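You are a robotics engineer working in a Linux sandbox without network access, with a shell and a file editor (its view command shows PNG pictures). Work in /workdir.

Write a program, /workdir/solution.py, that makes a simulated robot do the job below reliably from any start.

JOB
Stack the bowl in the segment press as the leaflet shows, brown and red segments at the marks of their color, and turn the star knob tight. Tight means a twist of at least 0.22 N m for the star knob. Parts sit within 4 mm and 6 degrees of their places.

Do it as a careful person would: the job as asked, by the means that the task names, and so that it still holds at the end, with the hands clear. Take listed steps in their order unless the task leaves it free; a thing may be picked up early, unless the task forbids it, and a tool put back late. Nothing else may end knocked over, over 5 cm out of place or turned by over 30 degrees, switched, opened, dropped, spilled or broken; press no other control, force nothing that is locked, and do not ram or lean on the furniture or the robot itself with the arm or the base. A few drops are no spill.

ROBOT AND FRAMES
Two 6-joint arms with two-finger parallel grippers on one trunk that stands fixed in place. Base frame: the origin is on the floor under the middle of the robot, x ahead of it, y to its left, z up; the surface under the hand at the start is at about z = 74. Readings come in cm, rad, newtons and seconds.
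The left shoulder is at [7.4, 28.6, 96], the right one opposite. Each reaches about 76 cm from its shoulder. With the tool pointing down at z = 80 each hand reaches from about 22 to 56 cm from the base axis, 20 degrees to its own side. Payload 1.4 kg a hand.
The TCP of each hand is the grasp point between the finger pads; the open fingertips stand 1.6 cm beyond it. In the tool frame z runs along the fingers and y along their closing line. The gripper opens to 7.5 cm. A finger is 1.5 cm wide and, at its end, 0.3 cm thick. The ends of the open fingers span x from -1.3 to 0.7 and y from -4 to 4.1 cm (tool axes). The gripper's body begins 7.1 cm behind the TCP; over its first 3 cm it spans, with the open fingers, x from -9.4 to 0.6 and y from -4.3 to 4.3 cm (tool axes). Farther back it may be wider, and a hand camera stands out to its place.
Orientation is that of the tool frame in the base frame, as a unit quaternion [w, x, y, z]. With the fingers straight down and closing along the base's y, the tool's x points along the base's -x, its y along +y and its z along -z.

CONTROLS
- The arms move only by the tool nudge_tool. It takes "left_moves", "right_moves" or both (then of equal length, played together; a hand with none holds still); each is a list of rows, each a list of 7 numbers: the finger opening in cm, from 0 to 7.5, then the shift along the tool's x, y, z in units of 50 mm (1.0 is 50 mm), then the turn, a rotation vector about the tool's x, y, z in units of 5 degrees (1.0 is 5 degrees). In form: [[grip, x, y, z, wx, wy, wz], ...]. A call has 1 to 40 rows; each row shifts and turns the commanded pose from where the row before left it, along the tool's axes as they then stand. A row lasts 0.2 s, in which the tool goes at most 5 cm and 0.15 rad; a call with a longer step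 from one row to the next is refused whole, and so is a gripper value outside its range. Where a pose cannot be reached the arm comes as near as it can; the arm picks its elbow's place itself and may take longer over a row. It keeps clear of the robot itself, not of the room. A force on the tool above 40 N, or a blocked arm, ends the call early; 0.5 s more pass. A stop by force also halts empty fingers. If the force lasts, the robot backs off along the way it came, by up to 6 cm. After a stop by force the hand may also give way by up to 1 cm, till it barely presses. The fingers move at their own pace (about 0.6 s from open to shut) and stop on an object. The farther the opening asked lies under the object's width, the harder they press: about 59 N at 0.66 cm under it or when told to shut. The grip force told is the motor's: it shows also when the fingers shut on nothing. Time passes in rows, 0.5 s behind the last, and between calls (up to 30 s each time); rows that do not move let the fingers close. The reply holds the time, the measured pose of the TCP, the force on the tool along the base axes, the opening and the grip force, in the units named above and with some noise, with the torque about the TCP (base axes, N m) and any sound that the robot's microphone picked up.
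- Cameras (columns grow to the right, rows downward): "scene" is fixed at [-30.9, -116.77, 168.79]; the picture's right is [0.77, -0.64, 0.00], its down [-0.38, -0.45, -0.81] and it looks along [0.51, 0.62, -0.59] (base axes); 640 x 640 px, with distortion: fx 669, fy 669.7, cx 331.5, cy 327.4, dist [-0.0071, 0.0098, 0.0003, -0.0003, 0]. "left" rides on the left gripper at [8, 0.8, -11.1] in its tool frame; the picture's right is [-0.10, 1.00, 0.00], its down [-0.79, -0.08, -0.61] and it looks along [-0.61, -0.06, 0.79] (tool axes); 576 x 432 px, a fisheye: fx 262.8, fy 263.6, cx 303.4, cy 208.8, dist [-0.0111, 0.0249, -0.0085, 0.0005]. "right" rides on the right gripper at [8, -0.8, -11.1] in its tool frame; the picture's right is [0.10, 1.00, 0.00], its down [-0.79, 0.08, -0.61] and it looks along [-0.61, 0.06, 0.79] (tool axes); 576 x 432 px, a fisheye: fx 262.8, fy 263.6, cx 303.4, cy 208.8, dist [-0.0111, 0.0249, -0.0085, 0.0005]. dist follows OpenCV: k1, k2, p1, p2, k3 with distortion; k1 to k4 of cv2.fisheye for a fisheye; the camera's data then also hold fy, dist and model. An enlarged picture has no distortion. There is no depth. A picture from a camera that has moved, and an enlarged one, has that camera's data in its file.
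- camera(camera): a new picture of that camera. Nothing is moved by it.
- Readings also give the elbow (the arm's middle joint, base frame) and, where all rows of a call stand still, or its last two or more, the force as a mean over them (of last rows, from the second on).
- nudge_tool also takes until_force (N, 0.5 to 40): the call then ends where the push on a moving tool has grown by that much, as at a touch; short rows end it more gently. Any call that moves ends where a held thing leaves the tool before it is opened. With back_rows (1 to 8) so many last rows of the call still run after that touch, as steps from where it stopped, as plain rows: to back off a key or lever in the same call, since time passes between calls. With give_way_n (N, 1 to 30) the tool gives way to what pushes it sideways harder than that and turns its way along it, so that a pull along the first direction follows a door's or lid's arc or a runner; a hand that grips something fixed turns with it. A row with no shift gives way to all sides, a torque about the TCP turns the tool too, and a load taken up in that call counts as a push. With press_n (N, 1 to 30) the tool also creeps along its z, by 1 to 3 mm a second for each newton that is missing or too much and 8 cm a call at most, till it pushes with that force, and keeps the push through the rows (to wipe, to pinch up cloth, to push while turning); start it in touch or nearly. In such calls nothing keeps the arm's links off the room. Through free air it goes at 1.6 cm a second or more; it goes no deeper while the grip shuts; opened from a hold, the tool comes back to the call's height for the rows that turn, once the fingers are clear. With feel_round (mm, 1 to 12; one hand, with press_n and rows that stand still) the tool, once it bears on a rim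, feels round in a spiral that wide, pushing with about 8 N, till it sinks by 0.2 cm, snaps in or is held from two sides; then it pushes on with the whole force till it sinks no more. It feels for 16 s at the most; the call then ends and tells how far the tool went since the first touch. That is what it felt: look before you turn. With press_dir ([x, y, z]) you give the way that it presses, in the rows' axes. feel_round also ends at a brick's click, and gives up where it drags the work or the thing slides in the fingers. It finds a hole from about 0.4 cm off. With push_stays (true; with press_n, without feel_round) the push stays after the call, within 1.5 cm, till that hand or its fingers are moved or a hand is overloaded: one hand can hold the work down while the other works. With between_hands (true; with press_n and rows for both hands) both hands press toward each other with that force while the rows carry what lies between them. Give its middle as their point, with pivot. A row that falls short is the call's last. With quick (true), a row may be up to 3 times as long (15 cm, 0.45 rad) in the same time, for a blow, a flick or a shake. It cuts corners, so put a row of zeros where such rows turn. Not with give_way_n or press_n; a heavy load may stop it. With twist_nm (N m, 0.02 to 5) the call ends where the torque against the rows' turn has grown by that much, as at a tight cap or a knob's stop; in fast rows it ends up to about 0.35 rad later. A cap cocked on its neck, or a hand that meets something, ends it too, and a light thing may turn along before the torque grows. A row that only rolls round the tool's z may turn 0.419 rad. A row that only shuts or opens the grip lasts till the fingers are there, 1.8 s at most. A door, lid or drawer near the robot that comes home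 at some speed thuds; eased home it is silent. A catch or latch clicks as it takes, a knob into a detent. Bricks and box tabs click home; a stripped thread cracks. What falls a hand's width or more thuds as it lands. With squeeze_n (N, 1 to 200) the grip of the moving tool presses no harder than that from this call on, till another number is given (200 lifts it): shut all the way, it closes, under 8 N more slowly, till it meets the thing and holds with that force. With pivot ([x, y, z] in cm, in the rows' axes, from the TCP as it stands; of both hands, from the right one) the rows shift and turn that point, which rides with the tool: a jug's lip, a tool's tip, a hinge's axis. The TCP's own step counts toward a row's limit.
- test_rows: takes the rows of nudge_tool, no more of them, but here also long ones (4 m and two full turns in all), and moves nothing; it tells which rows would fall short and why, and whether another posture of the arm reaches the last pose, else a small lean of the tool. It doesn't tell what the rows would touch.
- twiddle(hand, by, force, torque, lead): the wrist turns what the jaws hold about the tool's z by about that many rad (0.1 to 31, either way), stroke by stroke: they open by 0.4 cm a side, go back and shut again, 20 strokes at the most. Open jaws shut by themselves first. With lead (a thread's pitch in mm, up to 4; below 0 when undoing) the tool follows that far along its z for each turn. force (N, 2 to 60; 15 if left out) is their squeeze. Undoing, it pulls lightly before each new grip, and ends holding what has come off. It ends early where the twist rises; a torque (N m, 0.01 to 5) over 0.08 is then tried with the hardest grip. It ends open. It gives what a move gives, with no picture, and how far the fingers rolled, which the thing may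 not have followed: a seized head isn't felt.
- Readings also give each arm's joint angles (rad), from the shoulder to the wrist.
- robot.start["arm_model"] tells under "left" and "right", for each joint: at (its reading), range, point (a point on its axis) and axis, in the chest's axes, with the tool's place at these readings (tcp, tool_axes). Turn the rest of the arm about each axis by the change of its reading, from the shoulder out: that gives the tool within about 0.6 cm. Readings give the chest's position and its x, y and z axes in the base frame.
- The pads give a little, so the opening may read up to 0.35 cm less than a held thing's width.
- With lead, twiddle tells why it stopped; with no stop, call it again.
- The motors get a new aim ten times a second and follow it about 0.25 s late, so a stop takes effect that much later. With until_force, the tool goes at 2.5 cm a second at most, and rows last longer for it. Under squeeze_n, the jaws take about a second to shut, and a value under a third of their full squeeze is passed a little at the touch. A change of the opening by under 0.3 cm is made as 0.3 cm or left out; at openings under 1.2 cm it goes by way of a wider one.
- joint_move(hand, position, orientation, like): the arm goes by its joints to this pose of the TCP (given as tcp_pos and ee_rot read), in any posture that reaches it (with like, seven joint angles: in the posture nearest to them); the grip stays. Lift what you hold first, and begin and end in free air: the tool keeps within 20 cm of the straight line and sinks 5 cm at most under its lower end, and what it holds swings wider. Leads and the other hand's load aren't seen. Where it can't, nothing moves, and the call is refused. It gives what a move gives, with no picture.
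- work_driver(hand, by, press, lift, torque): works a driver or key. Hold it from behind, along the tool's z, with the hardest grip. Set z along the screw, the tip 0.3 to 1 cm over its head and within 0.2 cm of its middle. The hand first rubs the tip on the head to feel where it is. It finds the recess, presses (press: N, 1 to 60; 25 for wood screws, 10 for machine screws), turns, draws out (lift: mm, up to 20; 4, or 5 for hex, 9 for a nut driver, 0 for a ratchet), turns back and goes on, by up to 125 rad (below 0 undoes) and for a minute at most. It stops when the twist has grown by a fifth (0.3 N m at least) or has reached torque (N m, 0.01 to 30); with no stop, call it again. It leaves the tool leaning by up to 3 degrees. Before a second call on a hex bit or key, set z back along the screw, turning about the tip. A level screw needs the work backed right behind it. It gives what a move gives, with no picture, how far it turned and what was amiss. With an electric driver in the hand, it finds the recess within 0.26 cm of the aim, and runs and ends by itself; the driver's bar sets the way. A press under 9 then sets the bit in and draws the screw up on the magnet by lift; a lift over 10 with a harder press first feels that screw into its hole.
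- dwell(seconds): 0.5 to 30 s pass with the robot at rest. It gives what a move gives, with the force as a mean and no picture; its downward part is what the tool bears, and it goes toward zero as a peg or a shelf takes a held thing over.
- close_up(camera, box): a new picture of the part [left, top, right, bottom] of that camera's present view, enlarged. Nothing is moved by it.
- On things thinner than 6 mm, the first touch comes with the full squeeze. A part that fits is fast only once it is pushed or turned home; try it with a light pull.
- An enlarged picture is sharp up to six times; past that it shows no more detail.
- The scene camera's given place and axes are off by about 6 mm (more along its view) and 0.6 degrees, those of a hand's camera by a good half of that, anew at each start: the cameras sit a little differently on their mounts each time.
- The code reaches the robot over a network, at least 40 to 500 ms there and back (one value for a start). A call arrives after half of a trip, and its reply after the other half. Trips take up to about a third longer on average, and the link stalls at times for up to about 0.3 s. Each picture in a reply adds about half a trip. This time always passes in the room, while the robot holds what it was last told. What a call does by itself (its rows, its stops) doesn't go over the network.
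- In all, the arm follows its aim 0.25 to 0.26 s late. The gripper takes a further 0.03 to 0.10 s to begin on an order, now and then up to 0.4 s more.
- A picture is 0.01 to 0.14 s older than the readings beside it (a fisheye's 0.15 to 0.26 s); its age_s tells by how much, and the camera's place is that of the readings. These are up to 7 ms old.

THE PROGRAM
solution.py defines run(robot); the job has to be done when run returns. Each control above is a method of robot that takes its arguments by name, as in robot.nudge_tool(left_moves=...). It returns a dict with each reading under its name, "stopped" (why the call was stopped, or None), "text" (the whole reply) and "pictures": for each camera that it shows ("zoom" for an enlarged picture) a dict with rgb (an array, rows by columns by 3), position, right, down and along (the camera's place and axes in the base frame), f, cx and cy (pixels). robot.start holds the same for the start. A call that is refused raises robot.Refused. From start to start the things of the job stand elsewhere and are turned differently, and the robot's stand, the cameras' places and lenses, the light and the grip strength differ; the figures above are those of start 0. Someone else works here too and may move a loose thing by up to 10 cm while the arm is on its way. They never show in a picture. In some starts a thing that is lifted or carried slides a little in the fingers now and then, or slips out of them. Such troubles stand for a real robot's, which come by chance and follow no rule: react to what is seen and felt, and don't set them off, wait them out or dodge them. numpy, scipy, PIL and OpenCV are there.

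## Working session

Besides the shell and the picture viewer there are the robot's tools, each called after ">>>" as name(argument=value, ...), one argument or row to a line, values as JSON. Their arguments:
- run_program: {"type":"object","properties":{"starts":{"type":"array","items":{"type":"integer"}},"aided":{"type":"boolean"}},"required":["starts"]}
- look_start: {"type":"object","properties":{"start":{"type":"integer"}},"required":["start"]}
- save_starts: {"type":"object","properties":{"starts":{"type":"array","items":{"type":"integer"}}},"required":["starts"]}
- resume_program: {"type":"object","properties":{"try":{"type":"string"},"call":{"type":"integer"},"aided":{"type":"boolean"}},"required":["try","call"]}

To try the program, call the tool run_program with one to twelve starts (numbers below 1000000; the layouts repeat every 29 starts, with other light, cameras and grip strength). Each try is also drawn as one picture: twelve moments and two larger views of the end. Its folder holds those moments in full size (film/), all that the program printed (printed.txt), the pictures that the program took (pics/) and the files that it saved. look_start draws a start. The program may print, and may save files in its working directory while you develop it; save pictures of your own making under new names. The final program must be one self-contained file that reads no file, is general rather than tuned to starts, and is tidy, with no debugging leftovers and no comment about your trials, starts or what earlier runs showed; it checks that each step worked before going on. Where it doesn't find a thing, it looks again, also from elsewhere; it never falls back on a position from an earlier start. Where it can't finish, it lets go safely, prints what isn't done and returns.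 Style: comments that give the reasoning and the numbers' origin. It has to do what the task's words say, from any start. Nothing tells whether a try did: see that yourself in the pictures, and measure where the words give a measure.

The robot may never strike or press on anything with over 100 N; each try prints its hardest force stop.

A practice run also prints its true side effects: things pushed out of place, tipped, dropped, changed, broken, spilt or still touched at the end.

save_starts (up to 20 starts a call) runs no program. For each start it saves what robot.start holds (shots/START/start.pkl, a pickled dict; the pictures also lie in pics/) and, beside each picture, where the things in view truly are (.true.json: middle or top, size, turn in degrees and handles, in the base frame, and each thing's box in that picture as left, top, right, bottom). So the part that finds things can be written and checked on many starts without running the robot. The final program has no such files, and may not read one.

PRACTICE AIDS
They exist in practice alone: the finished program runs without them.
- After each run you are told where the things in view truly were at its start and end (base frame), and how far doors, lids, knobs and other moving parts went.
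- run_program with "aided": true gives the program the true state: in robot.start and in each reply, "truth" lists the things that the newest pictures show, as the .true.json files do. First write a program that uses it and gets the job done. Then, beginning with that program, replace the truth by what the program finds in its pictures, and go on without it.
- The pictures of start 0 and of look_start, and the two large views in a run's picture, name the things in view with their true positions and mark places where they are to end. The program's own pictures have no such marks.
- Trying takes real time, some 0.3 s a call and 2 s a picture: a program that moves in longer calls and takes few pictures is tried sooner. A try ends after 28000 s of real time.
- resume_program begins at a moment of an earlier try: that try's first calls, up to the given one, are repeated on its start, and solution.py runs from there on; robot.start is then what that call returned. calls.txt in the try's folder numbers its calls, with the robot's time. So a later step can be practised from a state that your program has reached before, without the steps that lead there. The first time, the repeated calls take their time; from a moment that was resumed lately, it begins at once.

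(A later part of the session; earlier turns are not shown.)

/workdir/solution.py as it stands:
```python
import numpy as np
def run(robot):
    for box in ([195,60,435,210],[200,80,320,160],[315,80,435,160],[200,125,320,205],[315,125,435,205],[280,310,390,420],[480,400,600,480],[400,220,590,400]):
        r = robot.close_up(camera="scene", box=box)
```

View /tmp/m1.png

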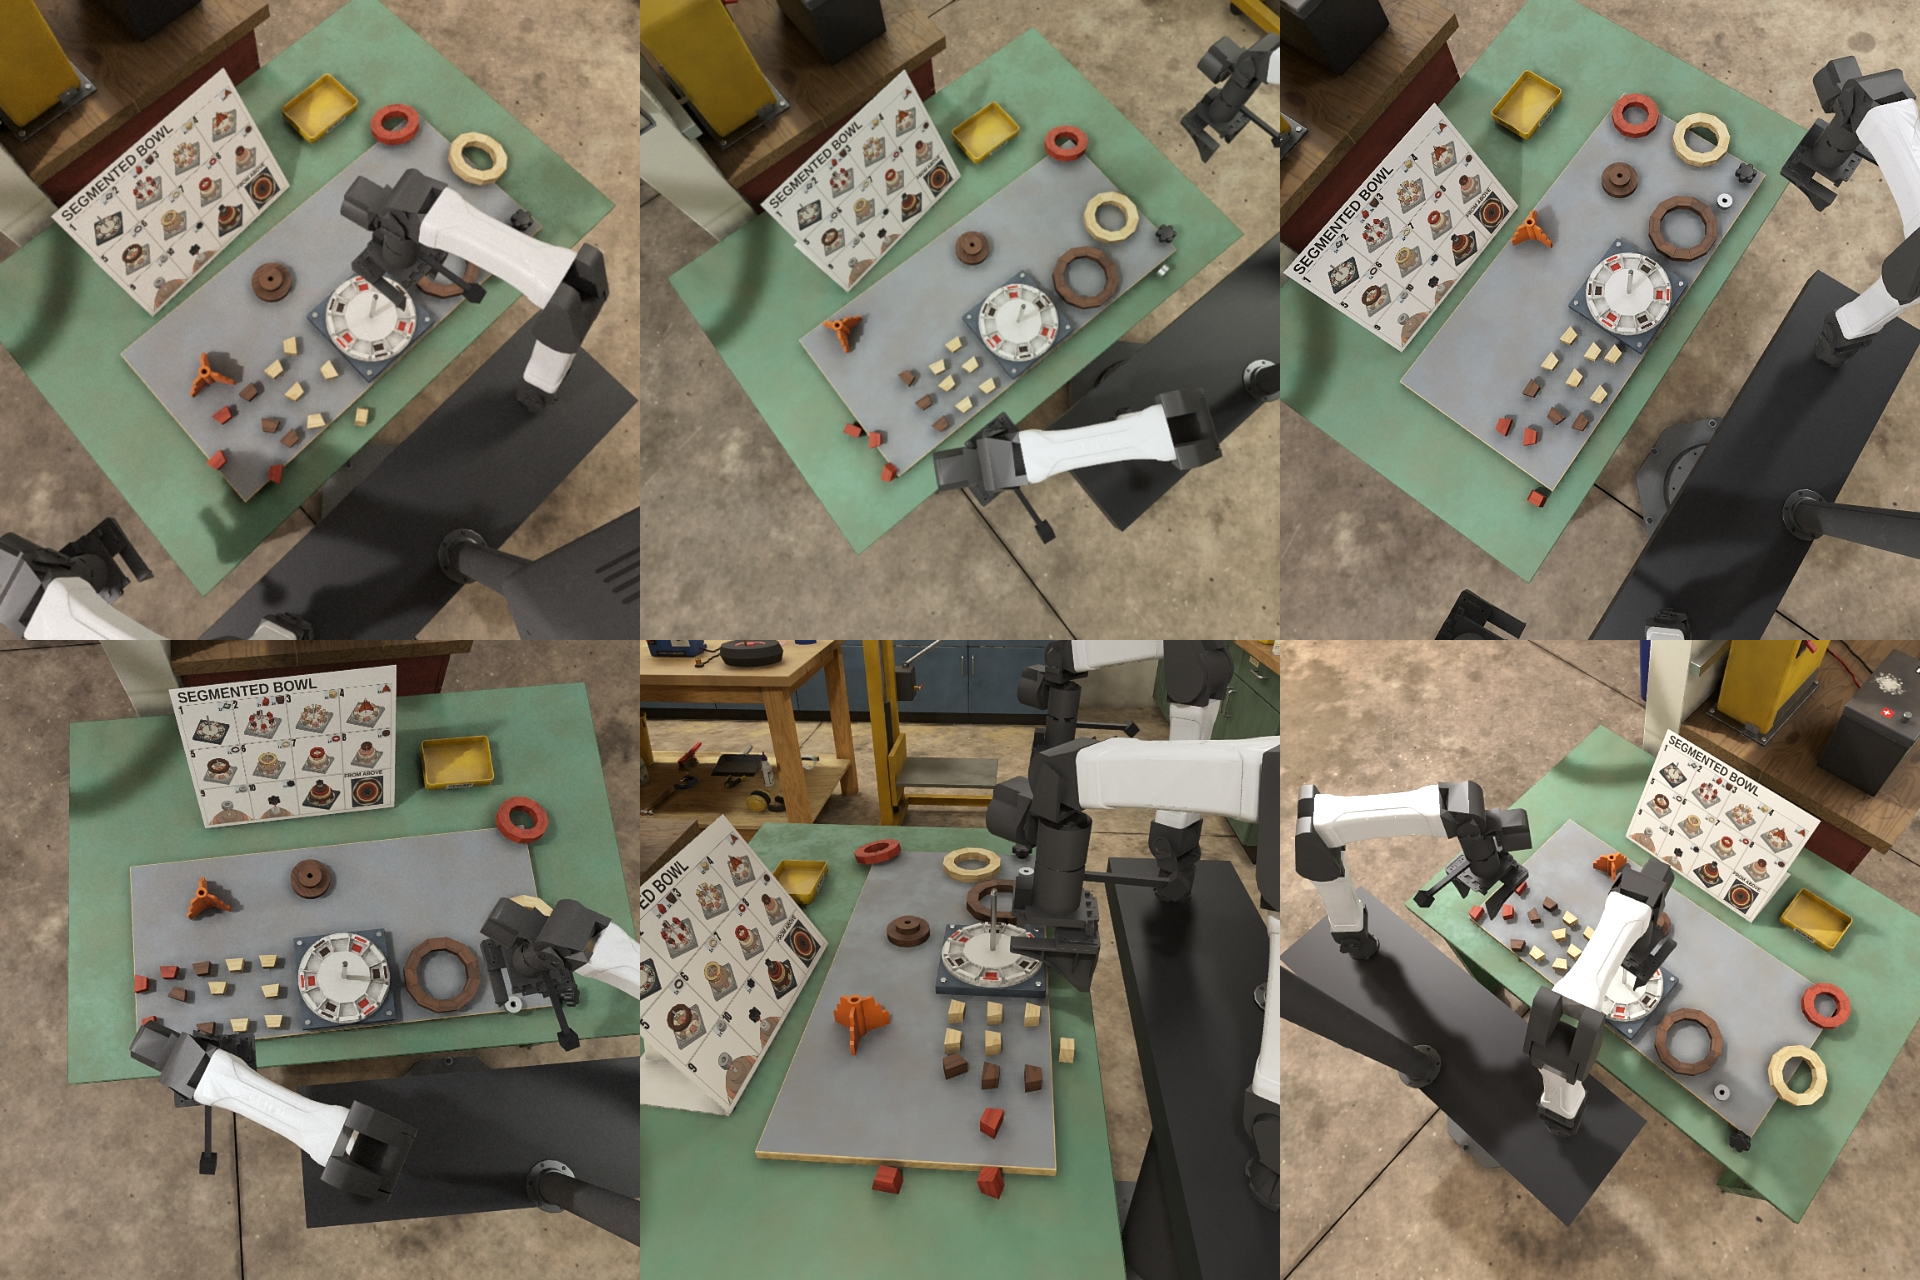

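View /tmp/m2.png

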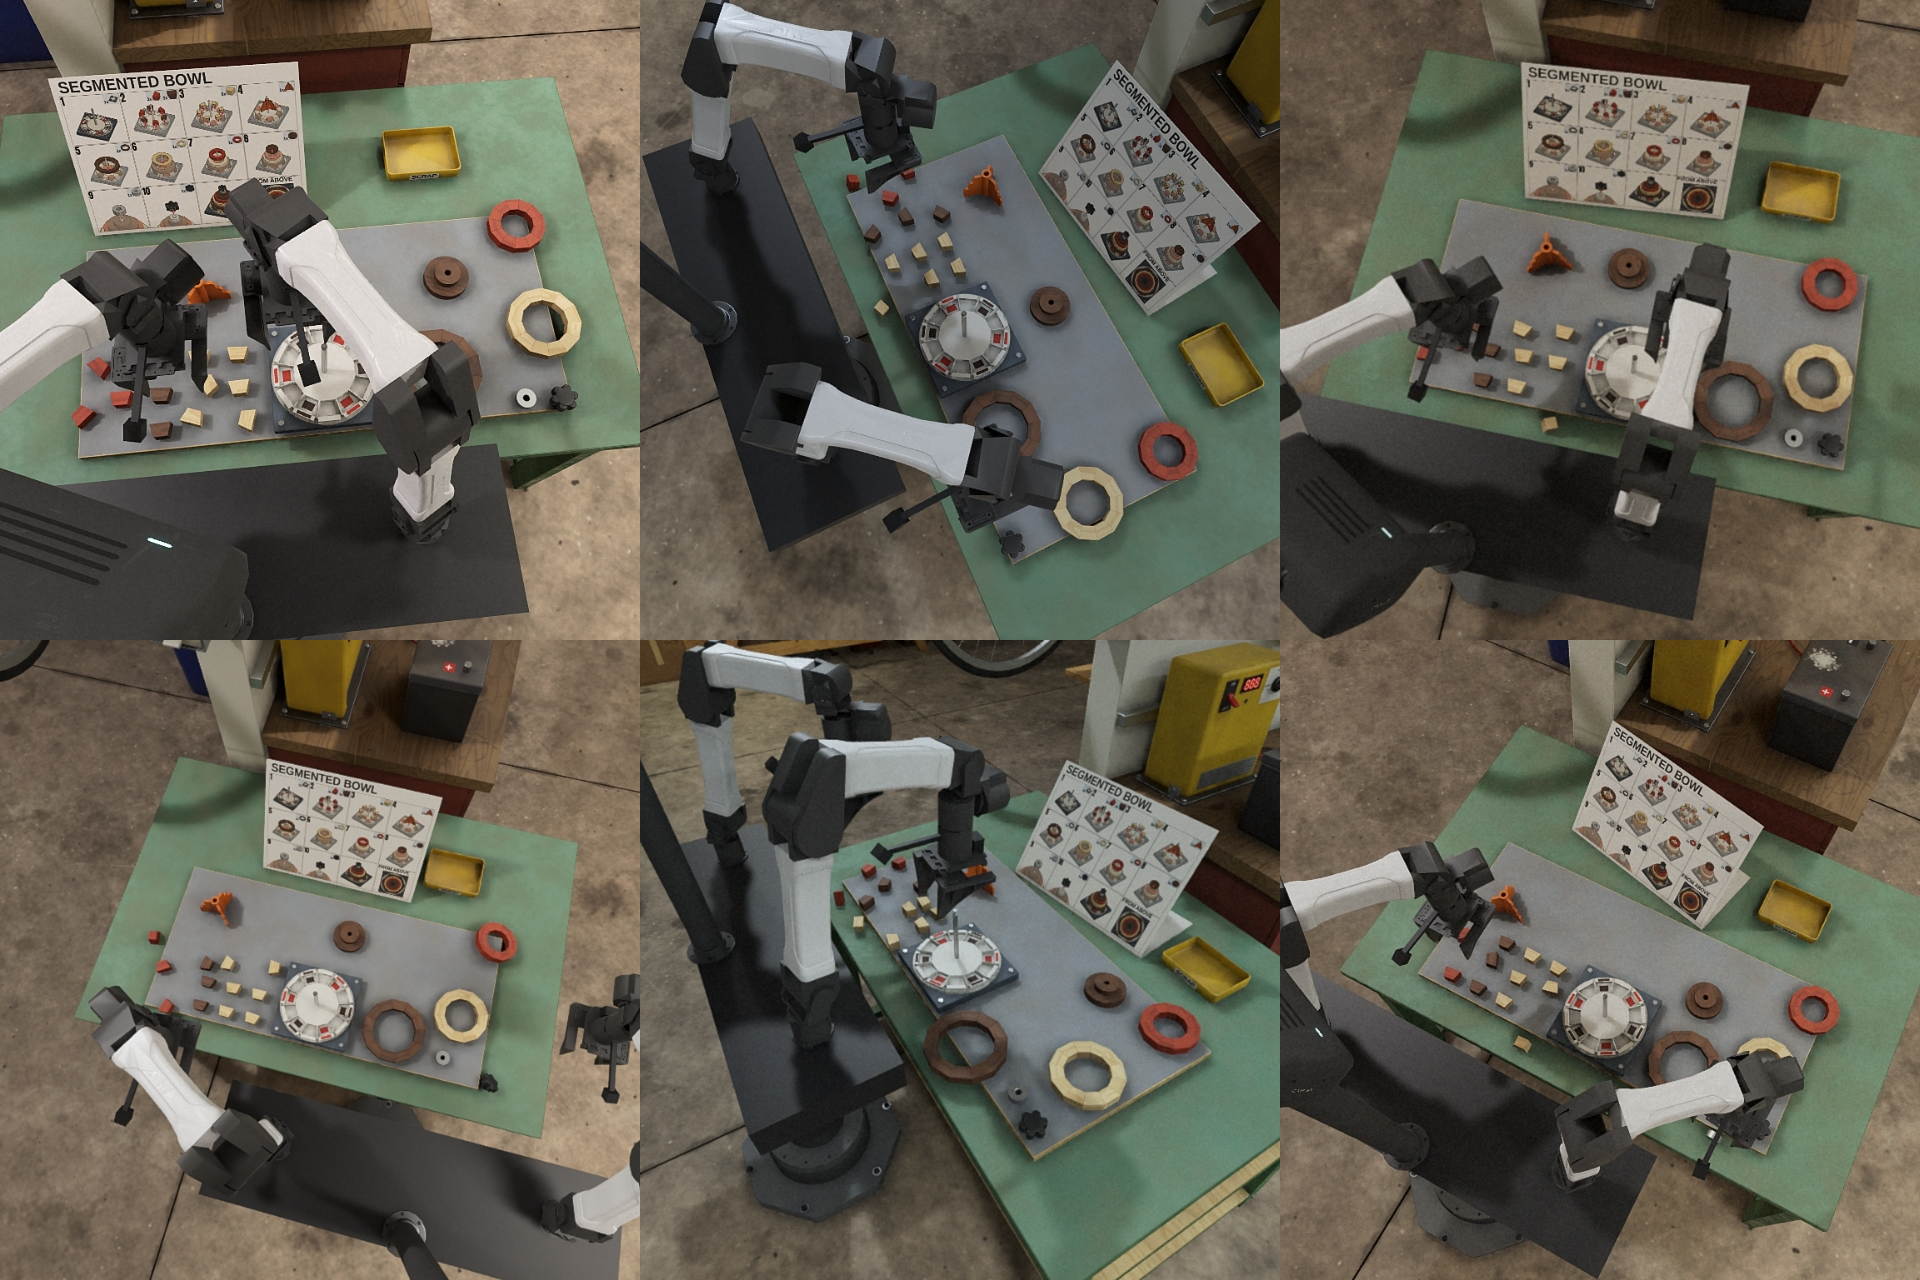

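View /tmp/m3.png

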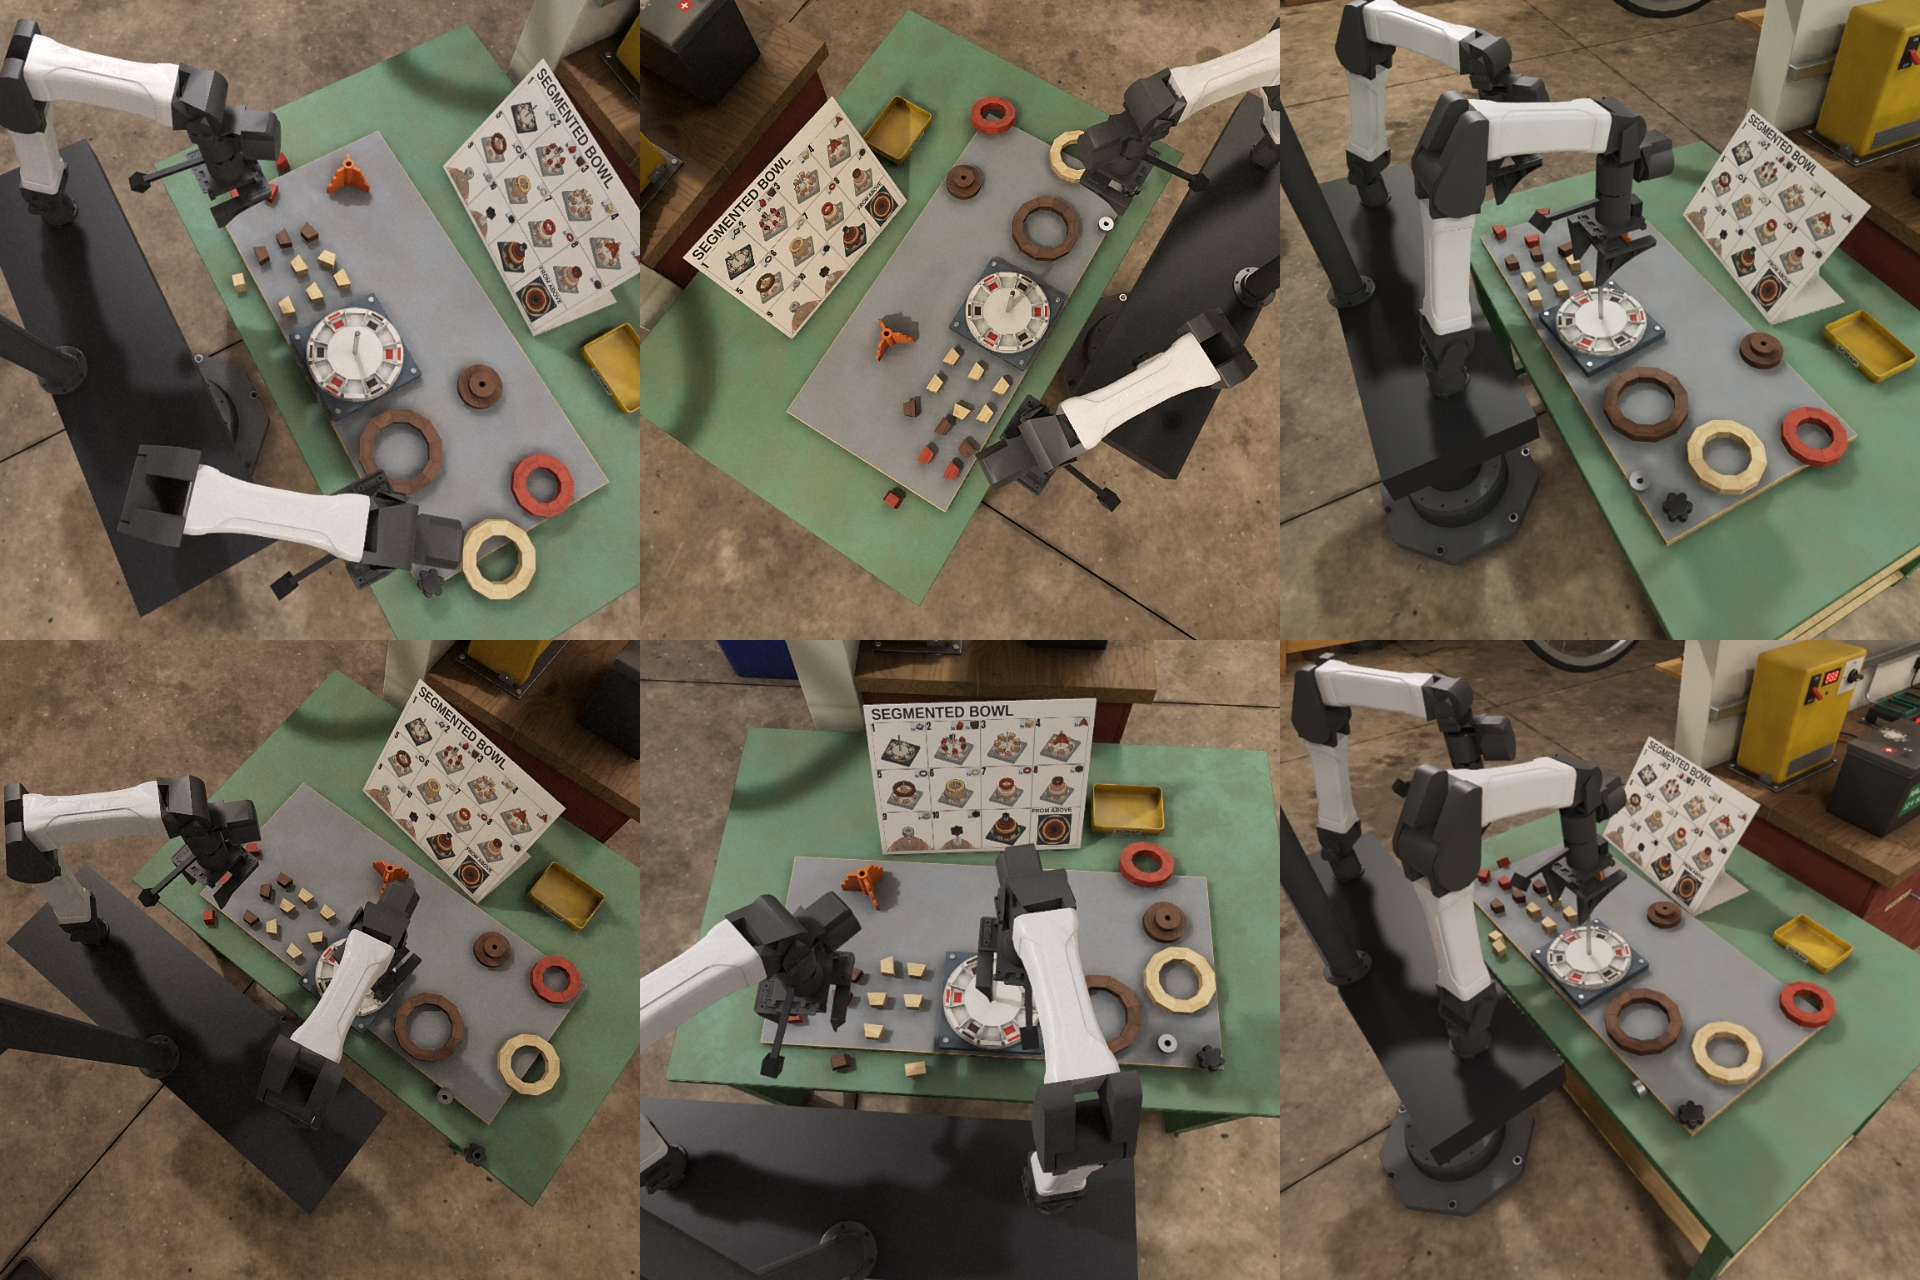

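View /tmp/m4.png

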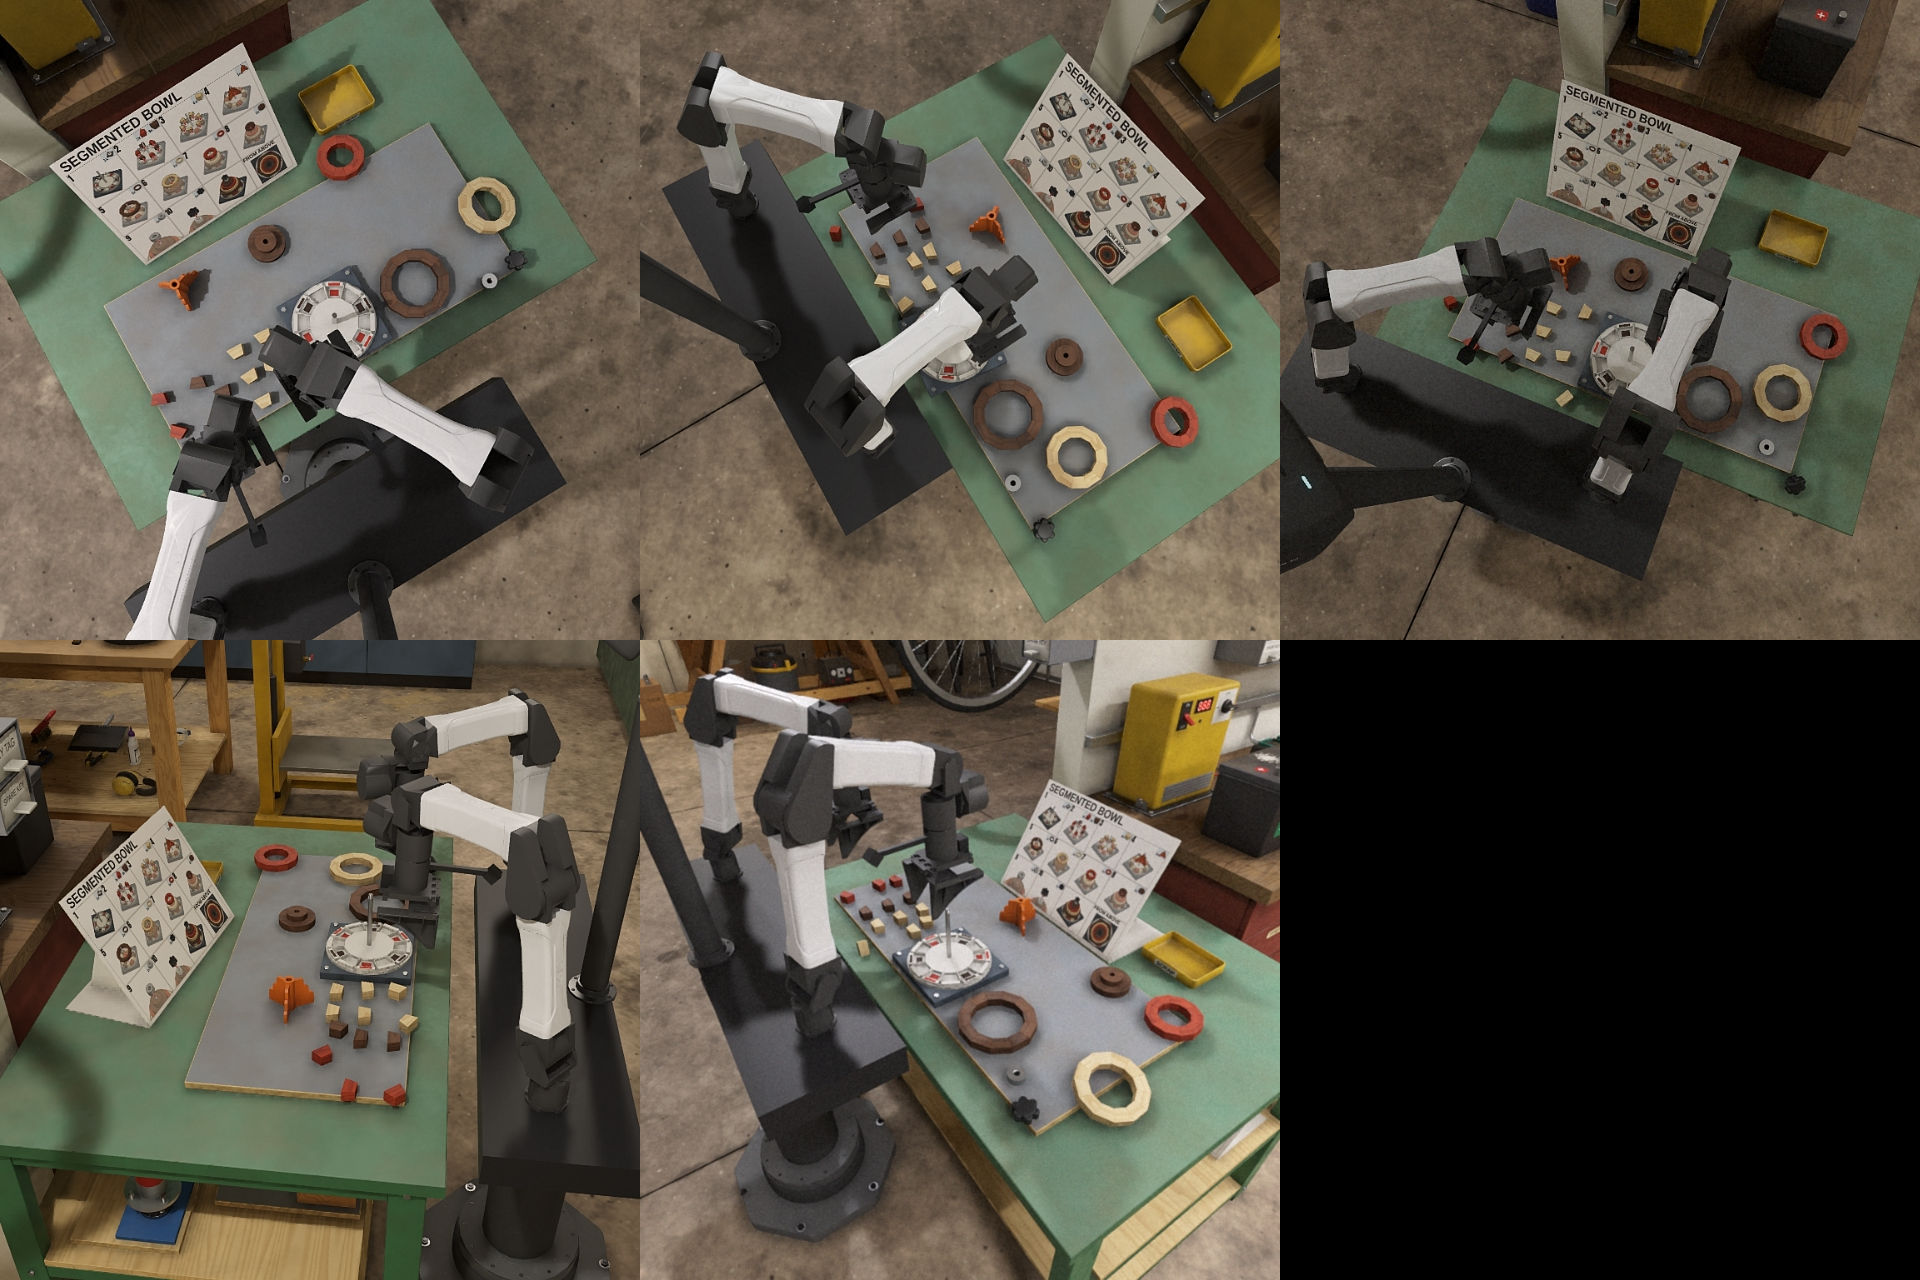

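```bash
mkdir -p /workdir/dev && cd /workdir
cat > dev/base0.py <<'EOF'
import numpy as np, time, json, pickle, os, sys
from scipy.spatial.transform import Rotation as Rot
def quat2R(q): return Rot.from_quat([q[1],q[2],q[3],q[0]]).as_matrix()
def R2quat(R):
    q=Rot.from_matrix(R).as_quat(); return [float(q[3]),float(q[0]),float(q[1]),float(q[2])]
def rv(v): return Rot.from_rotvec(v).as_matrix()
def logR(R): return Rot.from_matrix(R).as_rotvec()
DOWN=np.diag([-1.,1,-1])
def down(yaw,pitch=0,roll=0): return rv([0,0,np.radians(yaw)])@DOWN@rv([0,np.radians(pitch),0])@rv([np.radians(roll),0,0])
LOG=[]
def rec(tag,r,**kw):
    d={k:v for k,v in r.items() if k not in('pictures','truth')}
    d['tag']=tag; d.update(kw); d['pics']=list(r.get('pictures',{}).keys()); d['wall']=time.time()
    LOG.append(d); pickle.dump(LOG,open('log.pkl','wb'))
class A:
    def __init__(s,robot,side):
        s.robot=robot; s.side=side; r=robot.start
        s.p=np.array(r[side+'_tcp_pos']); s.R=quat2R(r[side+'_ee_rot']); s.g=7.5
    def rows(s,p,R,step=3.0,ang=0.12,g=None):
        if g is not None: s.g=g
        p=np.array(p,float); w=logR(s.R.T@R)
        n=int(max(1,np.ceil(np.linalg.norm(p-s.p)/step),np.ceil(np.linalg.norm(w)/ang)))
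        out=[]; d=(p-s.p)/n; Rc=s.R
        for i in range(n):
            out.append([s.g]+list(map(float,Rc.T@d/5))+list(map(float,np.degrees(w/n)/5)))
            Rc=Rc@rv(w/n)
        s.p=p; s.R=R
        return out
    def go(s,p,R,still=0,step=3.0,ang=0.12,g=None,tag='go',**kw):
        rows=s.rows(p,R,step,ang,g)+[[s.g,0,0,0,0,0,0]]*still
        t=time.time()
        r=s.robot.nudge_tool(**{s.side+'_moves':rows},**kw)
        rec(tag,r,side=s.side,cp=s.p.copy(),cR=s.R.copy(),n=len(rows))
        e=np.array(r[s.side+'_tcp_pos'])-s.p; er=np.degrees(logR(quat2R(r[s.side+'_ee_rot'])@s.R.T))
        print(tag,s.side,'t',r['t'],'n',len(rows),'err',e.round(2),er.round(1),'F',r[s.side+'_force'],r['stopped'],list(r['pictures']),'wall %.1f'%(time.time()-t))
        return r
EOF
cat dev/base0.py - > solution.py <<'EOF'
def run(robot):
    print(os.getcwd(), os.cpu_count(), os.listdir('.'))
    R=A(robot,'right'); L=A(robot,'left')
    r=L.go([30,30,100],down(0)); print(r['text'])
    r=robot.test_rows(right_moves=[[7.5,0,0,2,0,0,0],[7.5,-10,0,0,0,0,0]]); print(r['text']); print(r.keys())
    t=time.time()
    r=robot.dwell(seconds=1); print(r['text'],time.time()-t)
    r=R.go([38,-20,104],down(0),still=2); print(r['text'])
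    t=time.time(); r=robot.camera(camera='right'); print(r['text'],r.keys(),time.time()-t)
    t=time.time(); r=robot.close_up(camera='right',box=[200,110,400,310]); print(r['text'],r.keys(),time.time()-t)
    print({k:v for k,v in r['pictures']['zoom'].items() if k!='rgb'})
    t=time.time(); r=robot.close_up(camera='right',box=[0,0,576,432]); print(r['text'],r.keys(),time.time()-t)
    print({k:v for k,v in r['pictures']['zoom'].items() if k!='rgb'})
    for k in range(3):
        r=R.go(R.p,R.R,still=1)
    for k in range(4):
        r=R.go(R.p+[0.1,0,0],R.R,still=1)
    for k in range(4):
        r=R.go(R.p+[-0.1,0,0],R.R,still=1)
    for k in range(4):
        r=R.go(R.p+[0,0.2,0],R.R,still=1)
    for k in range(4):
        r=R.go(R.p+[0,0,0.2],R.R,still=1)
    t=time.time()
    r=robot.joint_move(hand='right',position=[40,-20,104],orientation=R2quat(down(30))); print(r['text'],time.time()-t)
    R.p=np.array([40,-20,104.]); R.R=down(30)
    r=R.go(R.p,R.R,still=1)
    r=R.go([55,-15,100],down(0,-30),still=1)
    for box in ([150,100,300,250],[300,100,450,250],[150,200,300,350],[300,200,450,350]):
        robot.close_up(camera='right',box=box)
EOF
```

```text
(no output)
```

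>>> run_program(
  starts=[0],
  aided=true,
)

```text
start 0: the program crashed; ended at 24 s after 27 calls; force stops 0; side effects: none; picture: runs/005_start0/film.png
truly, at the start (base frame, cm): segment press middle [38.7, -20.0, 83.3], turned -90.0 degrees; maple segment middle [31.5, -5.0, 76.6], turned -95.0 degrees; walnut segment middle [31.5, 8.6, 76.6], turned -88.0 degrees; maple segment middle [31.5, 1.8, 76.6], turned -92.0 degrees; padauk segment middle [26.0, 25.8, 75.5], turned -153.0 degrees; maple segment middle [37.7, -5.0, 76.6], turned -89.0 degrees; walnut segment middle [39.1, 9.6, 76.6], turned 113.0 degrees; maple segment middle [37.7, 1.8, 76.6], turned -86.0 degrees; padauk segment middle [36.2, 19.8, 76.6], turned -17.0 degrees; maple segment middle [43.9, -5.0, 76.6], turned -94.0 degrees; walnut segment middle [43.9, 8.6, 76.6], turned -87.0 degrees; maple segment middle [43.9, 1.8, 76.6], turned -91.0 degrees; padauk segment middle [41.8, 17.2, 76.6], turned 99.0 degrees; centering spider middle [53.4, 2.5, 79.0], turned 40.0 degrees; large walnut ring middle [37.3, -40.0, 76.4], turned -90.0 degrees; middle maple ring middle [45.4, -59.5, 76.4], turned -35.0 degrees
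truly, at the end (base frame, cm): segment press middle [38.7, -20.0, 83.3], turned -90.0 degrees; maple segment middle [31.5, -5.0, 76.6], turned -95.0 degrees; walnut segment middle [31.5, 8.6, 76.6], turned -88.0 degrees; maple segment middle [31.5, 1.8, 76.6], turned -92.0 degrees; padauk segment middle [26.0, 25.8, 75.5], turned -153.0 degrees; maple segment middle [37.7, -5.0, 76.6], turned -89.0 degrees; walnut segment middle [39.1, 9.6, 76.6], turned 113.0 degrees; maple segment middle [37.7, 1.8, 76.6], turned -86.0 degrees; padauk segment middle [36.2, 19.8, 76.6], turned -17.0 degrees; maple segment middle [43.9, -5.0, 76.6], turned -94.0 degrees; walnut segment middle [43.9, 8.6, 76.6], turned -87.0 degrees; maple segment middle [43.9, 1.8, 76.6], turned -91.0 degrees; padauk segment middle [41.8, 17.2, 76.6], turned 99.0 degrees; centering spider middle [53.4, 2.5, 79.0], turned 40.0 degrees; large walnut ring middle [37.3, -40.0, 76.4], turned -90.0 degrees; middle maple ring middle [45.4, -59.5, 76.4], turned -35.0 degrees
[-5.99  3.66 -1.24] [ 1.4 -1.   0. ] F [-7.2, -1.8, -5.7] None [] wall 0.5
go right t 7.3 n 2 err [-5.98  3.66 -1.24] [ 1.4 -1.   0. ] F [-7.0, -2.6, -5.4] None [] wall 0.5
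go right t 8.3 n 2 err [-5.97  3.66 -1.23] [ 1.4 -1.   0. ] F [-6.9, -1.5, -6.0] None [] wall 0.5
go right t 9.3 n 2 err [-6.05  3.67 -1.26] [ 1.4 -1.   0. ] F [-8.1, -2.4, -4.6] None [] wall 0.5
go right t 10.3 n 2 err [-6.13  3.66 -1.32] [ 1.3 -0.9  0. ] F [-6.9, -2.7, -5.0] None [] wall 0.5
go right t 11.3 n 2 err [-6.06  3.69 -1.35] [ 1.3 -0.9  0.1] F [-7.8, -2.6, -6.1] None [] wall 0.8
go right t 12.2 n 2 err [-6.    3.74 -1.37] [ 1.3 -0.9  0.1] F [-6.8, -2.0, -5.0] None [] wall 0.5
go right t 13.2 n 2 err [-5.89  3.74 -1.36] [ 1.3 -0.9  0.1] F [-7.6, -1.7, -4.2] None [] wall 0.5
go right t 14.2 n 2 err [-5.78  3.75 -1.35] [ 1.4 -1.   0.1] F [-3.0, 0.1, -2.5] None [] wall 0.5
go right t 15.2 n 2 err [-5.68  3.76 -1.34] [ 1.4 -1.   0.1] F [-1.1, -0.4, -0.7] None [] wall 0.5
go right t 16.2 n 2 err [-5.58  3.76 -1.34] [ 1.4 -1.   0.1] F [-1.0, 0.3, 0.1] None [] wall 0.5
go right t 17.1 n 2 err [-5.64  3.66 -1.34] [ 1.4 -1.   0.3] F [-1.4, -0.2, -0.3] None [] wall 0.8
go right t 18.1 n 2 err [-5.67  3.52 -1.35] [ 1.4 -1.   0.5] F [-1.9, -1.4, -1.7] None [] wall 0.5
go right t 19.1 n 2 err [-5.68  3.34 -1.35] [ 1.4 -1.   0.5] F [-3.8, -2.7, -2.4] None [] wall 0.5
go right t 20.1 n 2 err [-5.71  3.24 -1.36] [ 1.4 -1.   0.6] F [-4.8, -4.5, -3.1] None [] wall 0.5
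go right t 21.1 n 2 err [-5.76  3.29 -1.55] [ 1.3 -0.9  0.6] F [-6.8, -4.9, -5.0] None [] wall 0.5
go right t 22.1 n 2 err [-5.74  3.3  -1.6 ] [ 1.4 -1.   0.6] F [-5.9, -4.9, -5.1] None [] wall 0.5
go right t 22.9 n 2 err [-5.74  3.31 -1.79] [ 1.4 -1.   0.7] F [-6.8, -4.8, -6.1] None [] wall 0.7
go right t 23.8 n 2 err [-5.8   3.34 -1.98] [ 1.4 -0.9  0.7] F [-6.4, -5.1, -4.9] None [] wall 0.5
Traceback (most recent call last):
  File "solution.py", line 61, in run
    r=robot.joint_move(hand='right',position=[40,-20,104],orientation=R2quat(down(30))); print(r['text'],time.time()-t)
Refused: it found no way there; nothing moved
```

```bash
cd /workdir && head -75 runs/005_start0/printed.txt | cut -c1-400; ls runs/005_start0 runs/005_start0/pics
```

```text
/workdir/runs/005_start0 2 ['.link', 'solution.py', 'printed.txt', 'pics']
go left t 2.4 n 9 err [ 0.47 -0.26 -0.73] [-0.2 -0.1  1.6] F [1.4, -1.4, -1.3] None [] wall 1.3
t: 2.4
left_tcp_pos: [30.47, 29.74, 99.27]
left_ee_rot: [0.001, -0.014, 1.0, -0.002]
left_force: [1.4, -1.4, -1.3]
left_torque: [0.0, -0.11, 0.08]
left_opening: 7.5
left_gripper_force: 0.0
left_joint angles: [0.002, 0.061, 0.0, 1.712, 1.367, 1.567, 0.03]
left_elbow: [9.6, 30.0, 122.39]
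right_tcp_pos: [29.7, -14.99, 102.18]
right_ee_rot: [0.0, -0.006, 1.0, 0.01]
right_force: [-0.8, -0.6, 0.0]
right_torque: [0.0, 0.05, -0.01]
right_opening: 7.5
right_gripper_force: 0.0
right_joint angles: [0.482, 0.183, 0.0, 1.459, 1.491, 1.553, 0.471]
right_elbow: [12.01, -26.79, 121.99]
left joints allow a turn about the tool's z of: [2.094, -2.094]
chest position: [0.01, 0.0, 96.01]
chest axes: [[1.0, 0.0, 0.0], [0.0, 1.0, 0.0], [0.0, 0.0, 1.0]]
right hand would fall short: row 2 (row 2: joint 4 at its end (1 is at the shoulder); short by 31.9 cm and 0.0 rad; no clear posture reaches the last pose from here)
dict_keys(['stopped', 'text', 'right hand would fall short', 'truth', 'pictures'])
t: 4.0
left_tcp_pos: [30.42, 29.85, 99.29]
left_ee_rot: [0.0, -0.005, 1.0, -0.002]
left_force: [1.0, -0.1, -1.8]
left_mean force: [1.42, -0.83, -2.01]
left_torque: [-0.03, -0.13, 0.1]
left_opening: 7.5
left_gripper_force: 0.1
left_joint angles: [0.002, 0.061, 0.0, 1.712, 1.368, 1.567, 0.012]
left_elbow: [9.6, 30.0, 122.39]
right_tcp_pos: [29.7, -14.99, 102.18]
right_ee_rot: [0.0, -0.006, 1.0, 0.01]
right_force: [-0.1, 0.5, -0.7]
right_mean force: [0.03, -0.45, 0.03]
right_torque: [0.02, 0.01, 0.0]
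right_opening: 7.5
right_gripper_force: 0.1
right_joint angles: [0.482, 0.183, 0.0, 1.459, 1.491, 1.553, 0.471]
right_elbow: [12.01, -26.79, 121.99]
chest position: [0.01, 0.0, 96.01]
chest axes: [[1.0, 0.0, 0.0], [0.0, 1.0, 0.0], [0.0, 0.0, 1.0]] 0.727806568145752
go right t 5.0 n 6 err [-5.97  3.69 -1.28] [ 1.4 -1.1 -0.2] F [-7.4, -1.9, -4.5] None [] wall 0.5
t: 5.0
left_tcp_pos: [30.42, 29.86, 99.3]
left_ee_rot: [0.0, -0.005, 1.0, -0.002]
left_force: [2.2, -0.9, -2.0]
left_torque: [0.0, -0.11, 0.06]
left_opening: 7.5
left_gripper_force: 0.0
left_joint angles: [0.002, 0.061, 0.0, 1.712, 1.368, 1.567, 0.012]
left_elbow: [9.6, 30.0, 122.39]
right_tcp_pos: [32.03, -16.31, 102.72]
right_ee_rot: [0.01, 0.002, 1.0, 0.012]
right_force: [-7.4, -1.9, -4.5]
right_torque: [0.09, -0.05, -0.05]
right_opening: 7.5
right_gripper_force: 0.1
right_joint angles: [0.414, 0.23, 0.0, 1.377, 1.508, 1.555, 0.417]
right_elbow: [13.29, -26.77, 121.7]
right hand out of reach, approached as far as the arm can: row 2 (row 2: joint 4 at its end (1 is at the shoulder); short by 1.9 cm and 0.0 rad)
right joints allow a turn about the tool's z of: [1.571, -2.618]
chest position: [0.01, 0.0, 96.01]
chest axes: [[1.0, 0.0, 0.0], [0.0, 1.0, 0.0], [0.0, 0.0, 1.0]]
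taken dict_keys(['stopped', 'text', 'taken', 'truth', 'pictures']) 1.0617637634277344
2.59 times; it has an f, cx and cy of its own dict_keys(['stopped', 'text', '2.59 times; it has an f, cx and cy of its own', 'truth', 'pictures']) 0.5921206474304199
{'position': array([ 23.81, -17.28, 113.74]), 'right': array([-0.0968,  0.995 ,  0.0225]), 'down': array([0.7761, 0.0613, 0.6276]), 'along': array([ 0.6232,  0.0782, -0.7782]), 'f': 680.4, 'cx': 298.7, 'cy': 284.0, 'age_s': 0.206}
0.51 times; it has an f, cx and cy of its own dict_keys(['stopped', 'text', '0.51 times; it has an f, cx and cy of its own', 'truth', 'pictures']) 0.6241030693054199
{'position': array([ 23.81, -17.29, 113.75]), 'right': array([-0.0972,  0.995 ,  0.0223]), 'down': array([0.7764, 0.0617, 0.6273]), 'along': array([ 0.6228,  0.0782, -0.7785]), 'f': 134.3, 'cx': 287.8, 'cy': 287.8, 'age_s': 0.216}
go right t 6.3 n 2 err [-5.99  3.66 -1.24] [ 1.4 -1.   0. ] F [-7.2, -1.8, -5.7] None [] wall 0.5
go right t 7.3 n 2 err [-5.98  3.66 -1.24] [ 1.4 -1.   0. ] F [-7.0, -2.6, -5.4] None [] wall 0.5
go right t 8.3 n 2 err [-5.97  3.66 -1.23] [ 1.4 -1.   0. ] F [-6.9, -1.5, -6.0] None [] wall 0.5
runs/005_start0:
calls.txt
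film
film.png
log.pkl
pics
printed.txt
solution.py

runs/005_start0/pics:
000_left.json
000_left.png
000_right.json
000_right.png
000_scene.json
000_scene.png
006_right.json
006_right.png
007_zoom.json
007_zoom.png
008_zoom.json
008_zoom.png
```

```bash
cd /workdir
cat > dev/kin0.py <<'EOF'
IDX=[0,1,3,4,5,6]
def rodr(w):
    th=np.linalg.norm(w)
    K=np.array([[0,-w[2],w[1]],[w[2],0,-w[0]],[-w[1],w[0],0]])
    if th<1e-9: return np.eye(3)+K
    return np.eye(3)+np.sin(th)/th*K+(1-np.cos(th))/th**2*K@K
class Kin:
    def __init__(s,start,side):
        m=start['arm_model'][side]; c=np.array(start['chest position'])
        s.at=np.array(m['at'])[IDX]; s.rng=np.array(m['range'])[IDX]
        s.pt=np.array(m['point'])[IDX]+c; s.ax=np.array(m['axis'])[IDX]; s.ax/=np.linalg.norm(s.ax,axis=1)[:,None]
        s.p0=np.array(m['tcp'])+c; s.R0=Rot.from_matrix(np.array(m['tool_axes']).T).as_matrix()
    def fk(s,q,jac=False):
        R=np.eye(3); t=np.zeros(3); A=[];P=[]
        for i in range(6):
            A.append(R@s.ax[i]); P.append(R@s.pt[i]+t)
            Ri=rodr(s.ax[i]*(q[i]-s.at[i])); t=t+R@(s.pt[i]-Ri@s.pt[i]); R=R@Ri
        p=R@s.p0+t; Rt=R@s.R0
        if not jac: return p,Rt
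        A=np.array(A);P=np.array(P)
        return p,Rt,np.vstack([np.cross(A,p-P).T,A.T])
    def ik(s,p,R,q0=None,clip=False):
        q=np.array(s.at if q0 is None else q0,float)
        for it in range(60):
            pc,Rc,J=s.fk(q,True)
            e=np.r_[p-pc,20*logR(R@Rc.T)]; J=J.copy(); J[3:]*=20
            if np.linalg.norm(e)<1e-4: break
            d=np.linalg.solve(J.T@J+0.3*np.eye(6),J.T@e); q+=d*min(1,0.4/np.abs(d).max())
        return q,np.linalg.norm(e)
    def margin(s,q): return np.minimum(q-s.rng[:,0],s.rng[:,1]-q).min()
EOF
cat dev/base0.py dev/kin0.py > /tmp/k.py; cat >> /tmp/k.py <<'EOF'
st=pickle.load(open('/workdir/shots/0/start.pkl','rb'))
K=Kin(st,'right')
log=pickle.load(open('/workdir/runs/005_start0/log.pkl','rb'))
KL=Kin(st,'left')
for d in log[:3]:
    k=K if d['side']=='right' else KL
    q=np.array(d[d['side']+'_joint angles'])[IDX]; p,R=k.fk(q); print(p.round(2),d[d['side']+'_tcp_pos'],np.degrees(logR(R.T@quat2R(d[d['side']+'_ee_rot']))).round(2))
print('reach map: radial dist from J1 axis vs z; tool down; camera behind')
for pitch in (0,-20,20,-45,45):
  print('pitch',pitch, down(0,pitch)[:,2].round(2))
  for z in (75,77,80,85,90,95,98,100,103,106,110):
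    ok=[]
    for r in range(6,76,1):
        q,e=K.ik(np.array([6+r,-30,z]),down(0,pitch),[0,0.5,1.5,0.5,1.57,0])
        if e<1e-2 and K.margin(q)>0.02: ok.append(r)
    print('  z',z,(min(ok),max(ok),len(ok)) if ok else None)
for i in (0,5,13):
    st=pickle.load(open(f'/workdir/shots/{i}/start.pkl','rb'))
    for side in('left','right'):
        k=Kin(st,side); p,R=k.fk([0,0.5,1.5,0.5,1.571,0]); print(p.round(2),np.degrees(logR(R@DOWN.T)).round(2))
        c=st['pictures'][side]; Rt=quat2R(st[side+'_ee_rot']); print('   cam',(Rt.T@(c['position']-st[side+'_tcp_pos'])).round(2),(Rt.T@np.array([c['right'],c['down'],c['along']]).T).T.round(3).tolist(),c['f'],c['cx'],c['cy'],c['rgb'].shape)
EOF
python3 /tmp/k.py
```

```text
[30.46 29.75 99.28] [30.47, 29.74, 99.27] [ 0.01 -0.03  0.  ]
[ 32.05 -16.33 102.72] [32.03, -16.31, 102.72] [ 0.07 -0.12  0.07]
[ 32.01 -16.35 102.78] [32.01, -16.34, 102.76] [ 0.05 -0.05 -0.04]
reach map: radial dist from J1 axis vs z; tool down; camera behind
pitch 0 [ 0.  0. -1.]
  z 75 (7, 49, 43)
  z 77 (6, 49, 44)
  z 80 (6, 48, 43)
  z 85 (6, 47, 42)
  z 90 (6, 45, 40)
  z 95 (6, 41, 36)
  z 98 (7, 37, 31)
  z 100 (11, 34, 24)
  z 103 (22, 23, 2)
  z 106 None
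  z 110 None
pitch -20 [ 0.34  0.   -0.94]
  z 75 (15, 57, 43)
  z 77 (14, 57, 44)
  z 80 (11, 57, 47)
  z 85 (6, 56, 51)
  z 90 (6, 54, 49)
  z 95 (6, 52, 47)
  z 98 (6, 50, 45)
  z 100 (7, 49, 43)
  z 103 (9, 46, 38)
  z 106 (13, 43, 31)
  z 110 (21, 35, 15)
pitch 20 [-0.34  0.   -0.94]
  z 75 (6, 40, 35)
  z 77 (6, 40, 35)
  z 80 (6, 39, 34)
  z 85 (6, 36, 31)
  z 90 (6, 32, 27)
  z 95 (6, 25, 20)
  z 98 None
  z 100 None
  z 103 None
  z 106 None
  z 110 None
pitch -45 [ 0.71  0.   -0.71]
  z 75 (25, 67, 43)
  z 77 (25, 67, 43)
  z 80 (24, 67, 44)
  z 85 (14, 66, 53)
  z 90 (12, 65, 54)
  z 95 (8, 63, 56)
  z 98 (6, 62, 57)
  z 100 (6, 61, 56)
  z 103 (6, 59, 54)
  z 106 (6, 57, 52)
  z 110 (8, 54, 47)
pitch 45 [-0.71  0.   -0.71]
  z 75 (6, 28, 23)
  z 77 (6, 27, 22)
  z 80 (6, 26, 21)
  z 85 (6, 22, 17)
  z 90 (6, 17, 12)
  z 95 None
  z 98 None
  z 100 None
  z 103 None
  z 106 None
  z 110 None
[56.29 30.   92.55] [ 1.000e-02 -3.676e+01  0.000e+00]
   cam [  8.1    0.81 -11.12] [[-0.099, 0.995, 0.001], [-0.787, -0.078, -0.612], [-0.609, -0.061, 0.791]] 262.8 303.4 208.8 (432, 576, 3)
[ 56.3  -30.01  92.55] [-1.000e-02 -3.676e+01  0.000e+00]
   cam [  8.02  -0.68 -11.16] [[0.098, 0.995, 0.0], [-0.787, 0.078, -0.612], [-0.609, 0.06, 0.791]] 262.8 303.4 208.8 (432, 576, 3)
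[56.31 30.   92.55] [ 1.000e-02 -3.677e+01  1.000e-02]
   cam [  8.3    0.83 -11.04] [[-0.099, 0.995, -0.001], [-0.787, -0.079, -0.612], [-0.609, -0.059, 0.791]] 262.8 303.4 208.8 (432, 576, 3)
[ 56.3  -30.01  92.55] [-2.000e-02 -3.677e+01 -0.000e+00]
   cam [  7.98  -0.65 -11.19] [[0.096, 0.995, -0.002], [-0.786, 0.075, -0.613], [-0.61, 0.061, 0.79]] 262.8 303.4 208.8 (432, 576, 3)
[56.31 29.99 92.53] [ 1.000e-02 -3.676e+01  1.000e-02]
   cam [  7.91   0.82 -11.14] [[-0.095, 0.995, 0.001], [-0.788, -0.075, -0.611], [-0.608, -0.059, 0.792]] 262.8 303.4 208.8 (432, 576, 3)
[ 56.31 -30.02  92.53] [-1.000e-02 -3.676e+01 -0.000e+00]
   cam [  7.97  -0.91 -11.19] [[0.098, 0.995, 0.001], [-0.787, 0.078, -0.611], [-0.609, 0.059, 0.791]] 262.8 303.4 208.8 (432, 576, 3)
```

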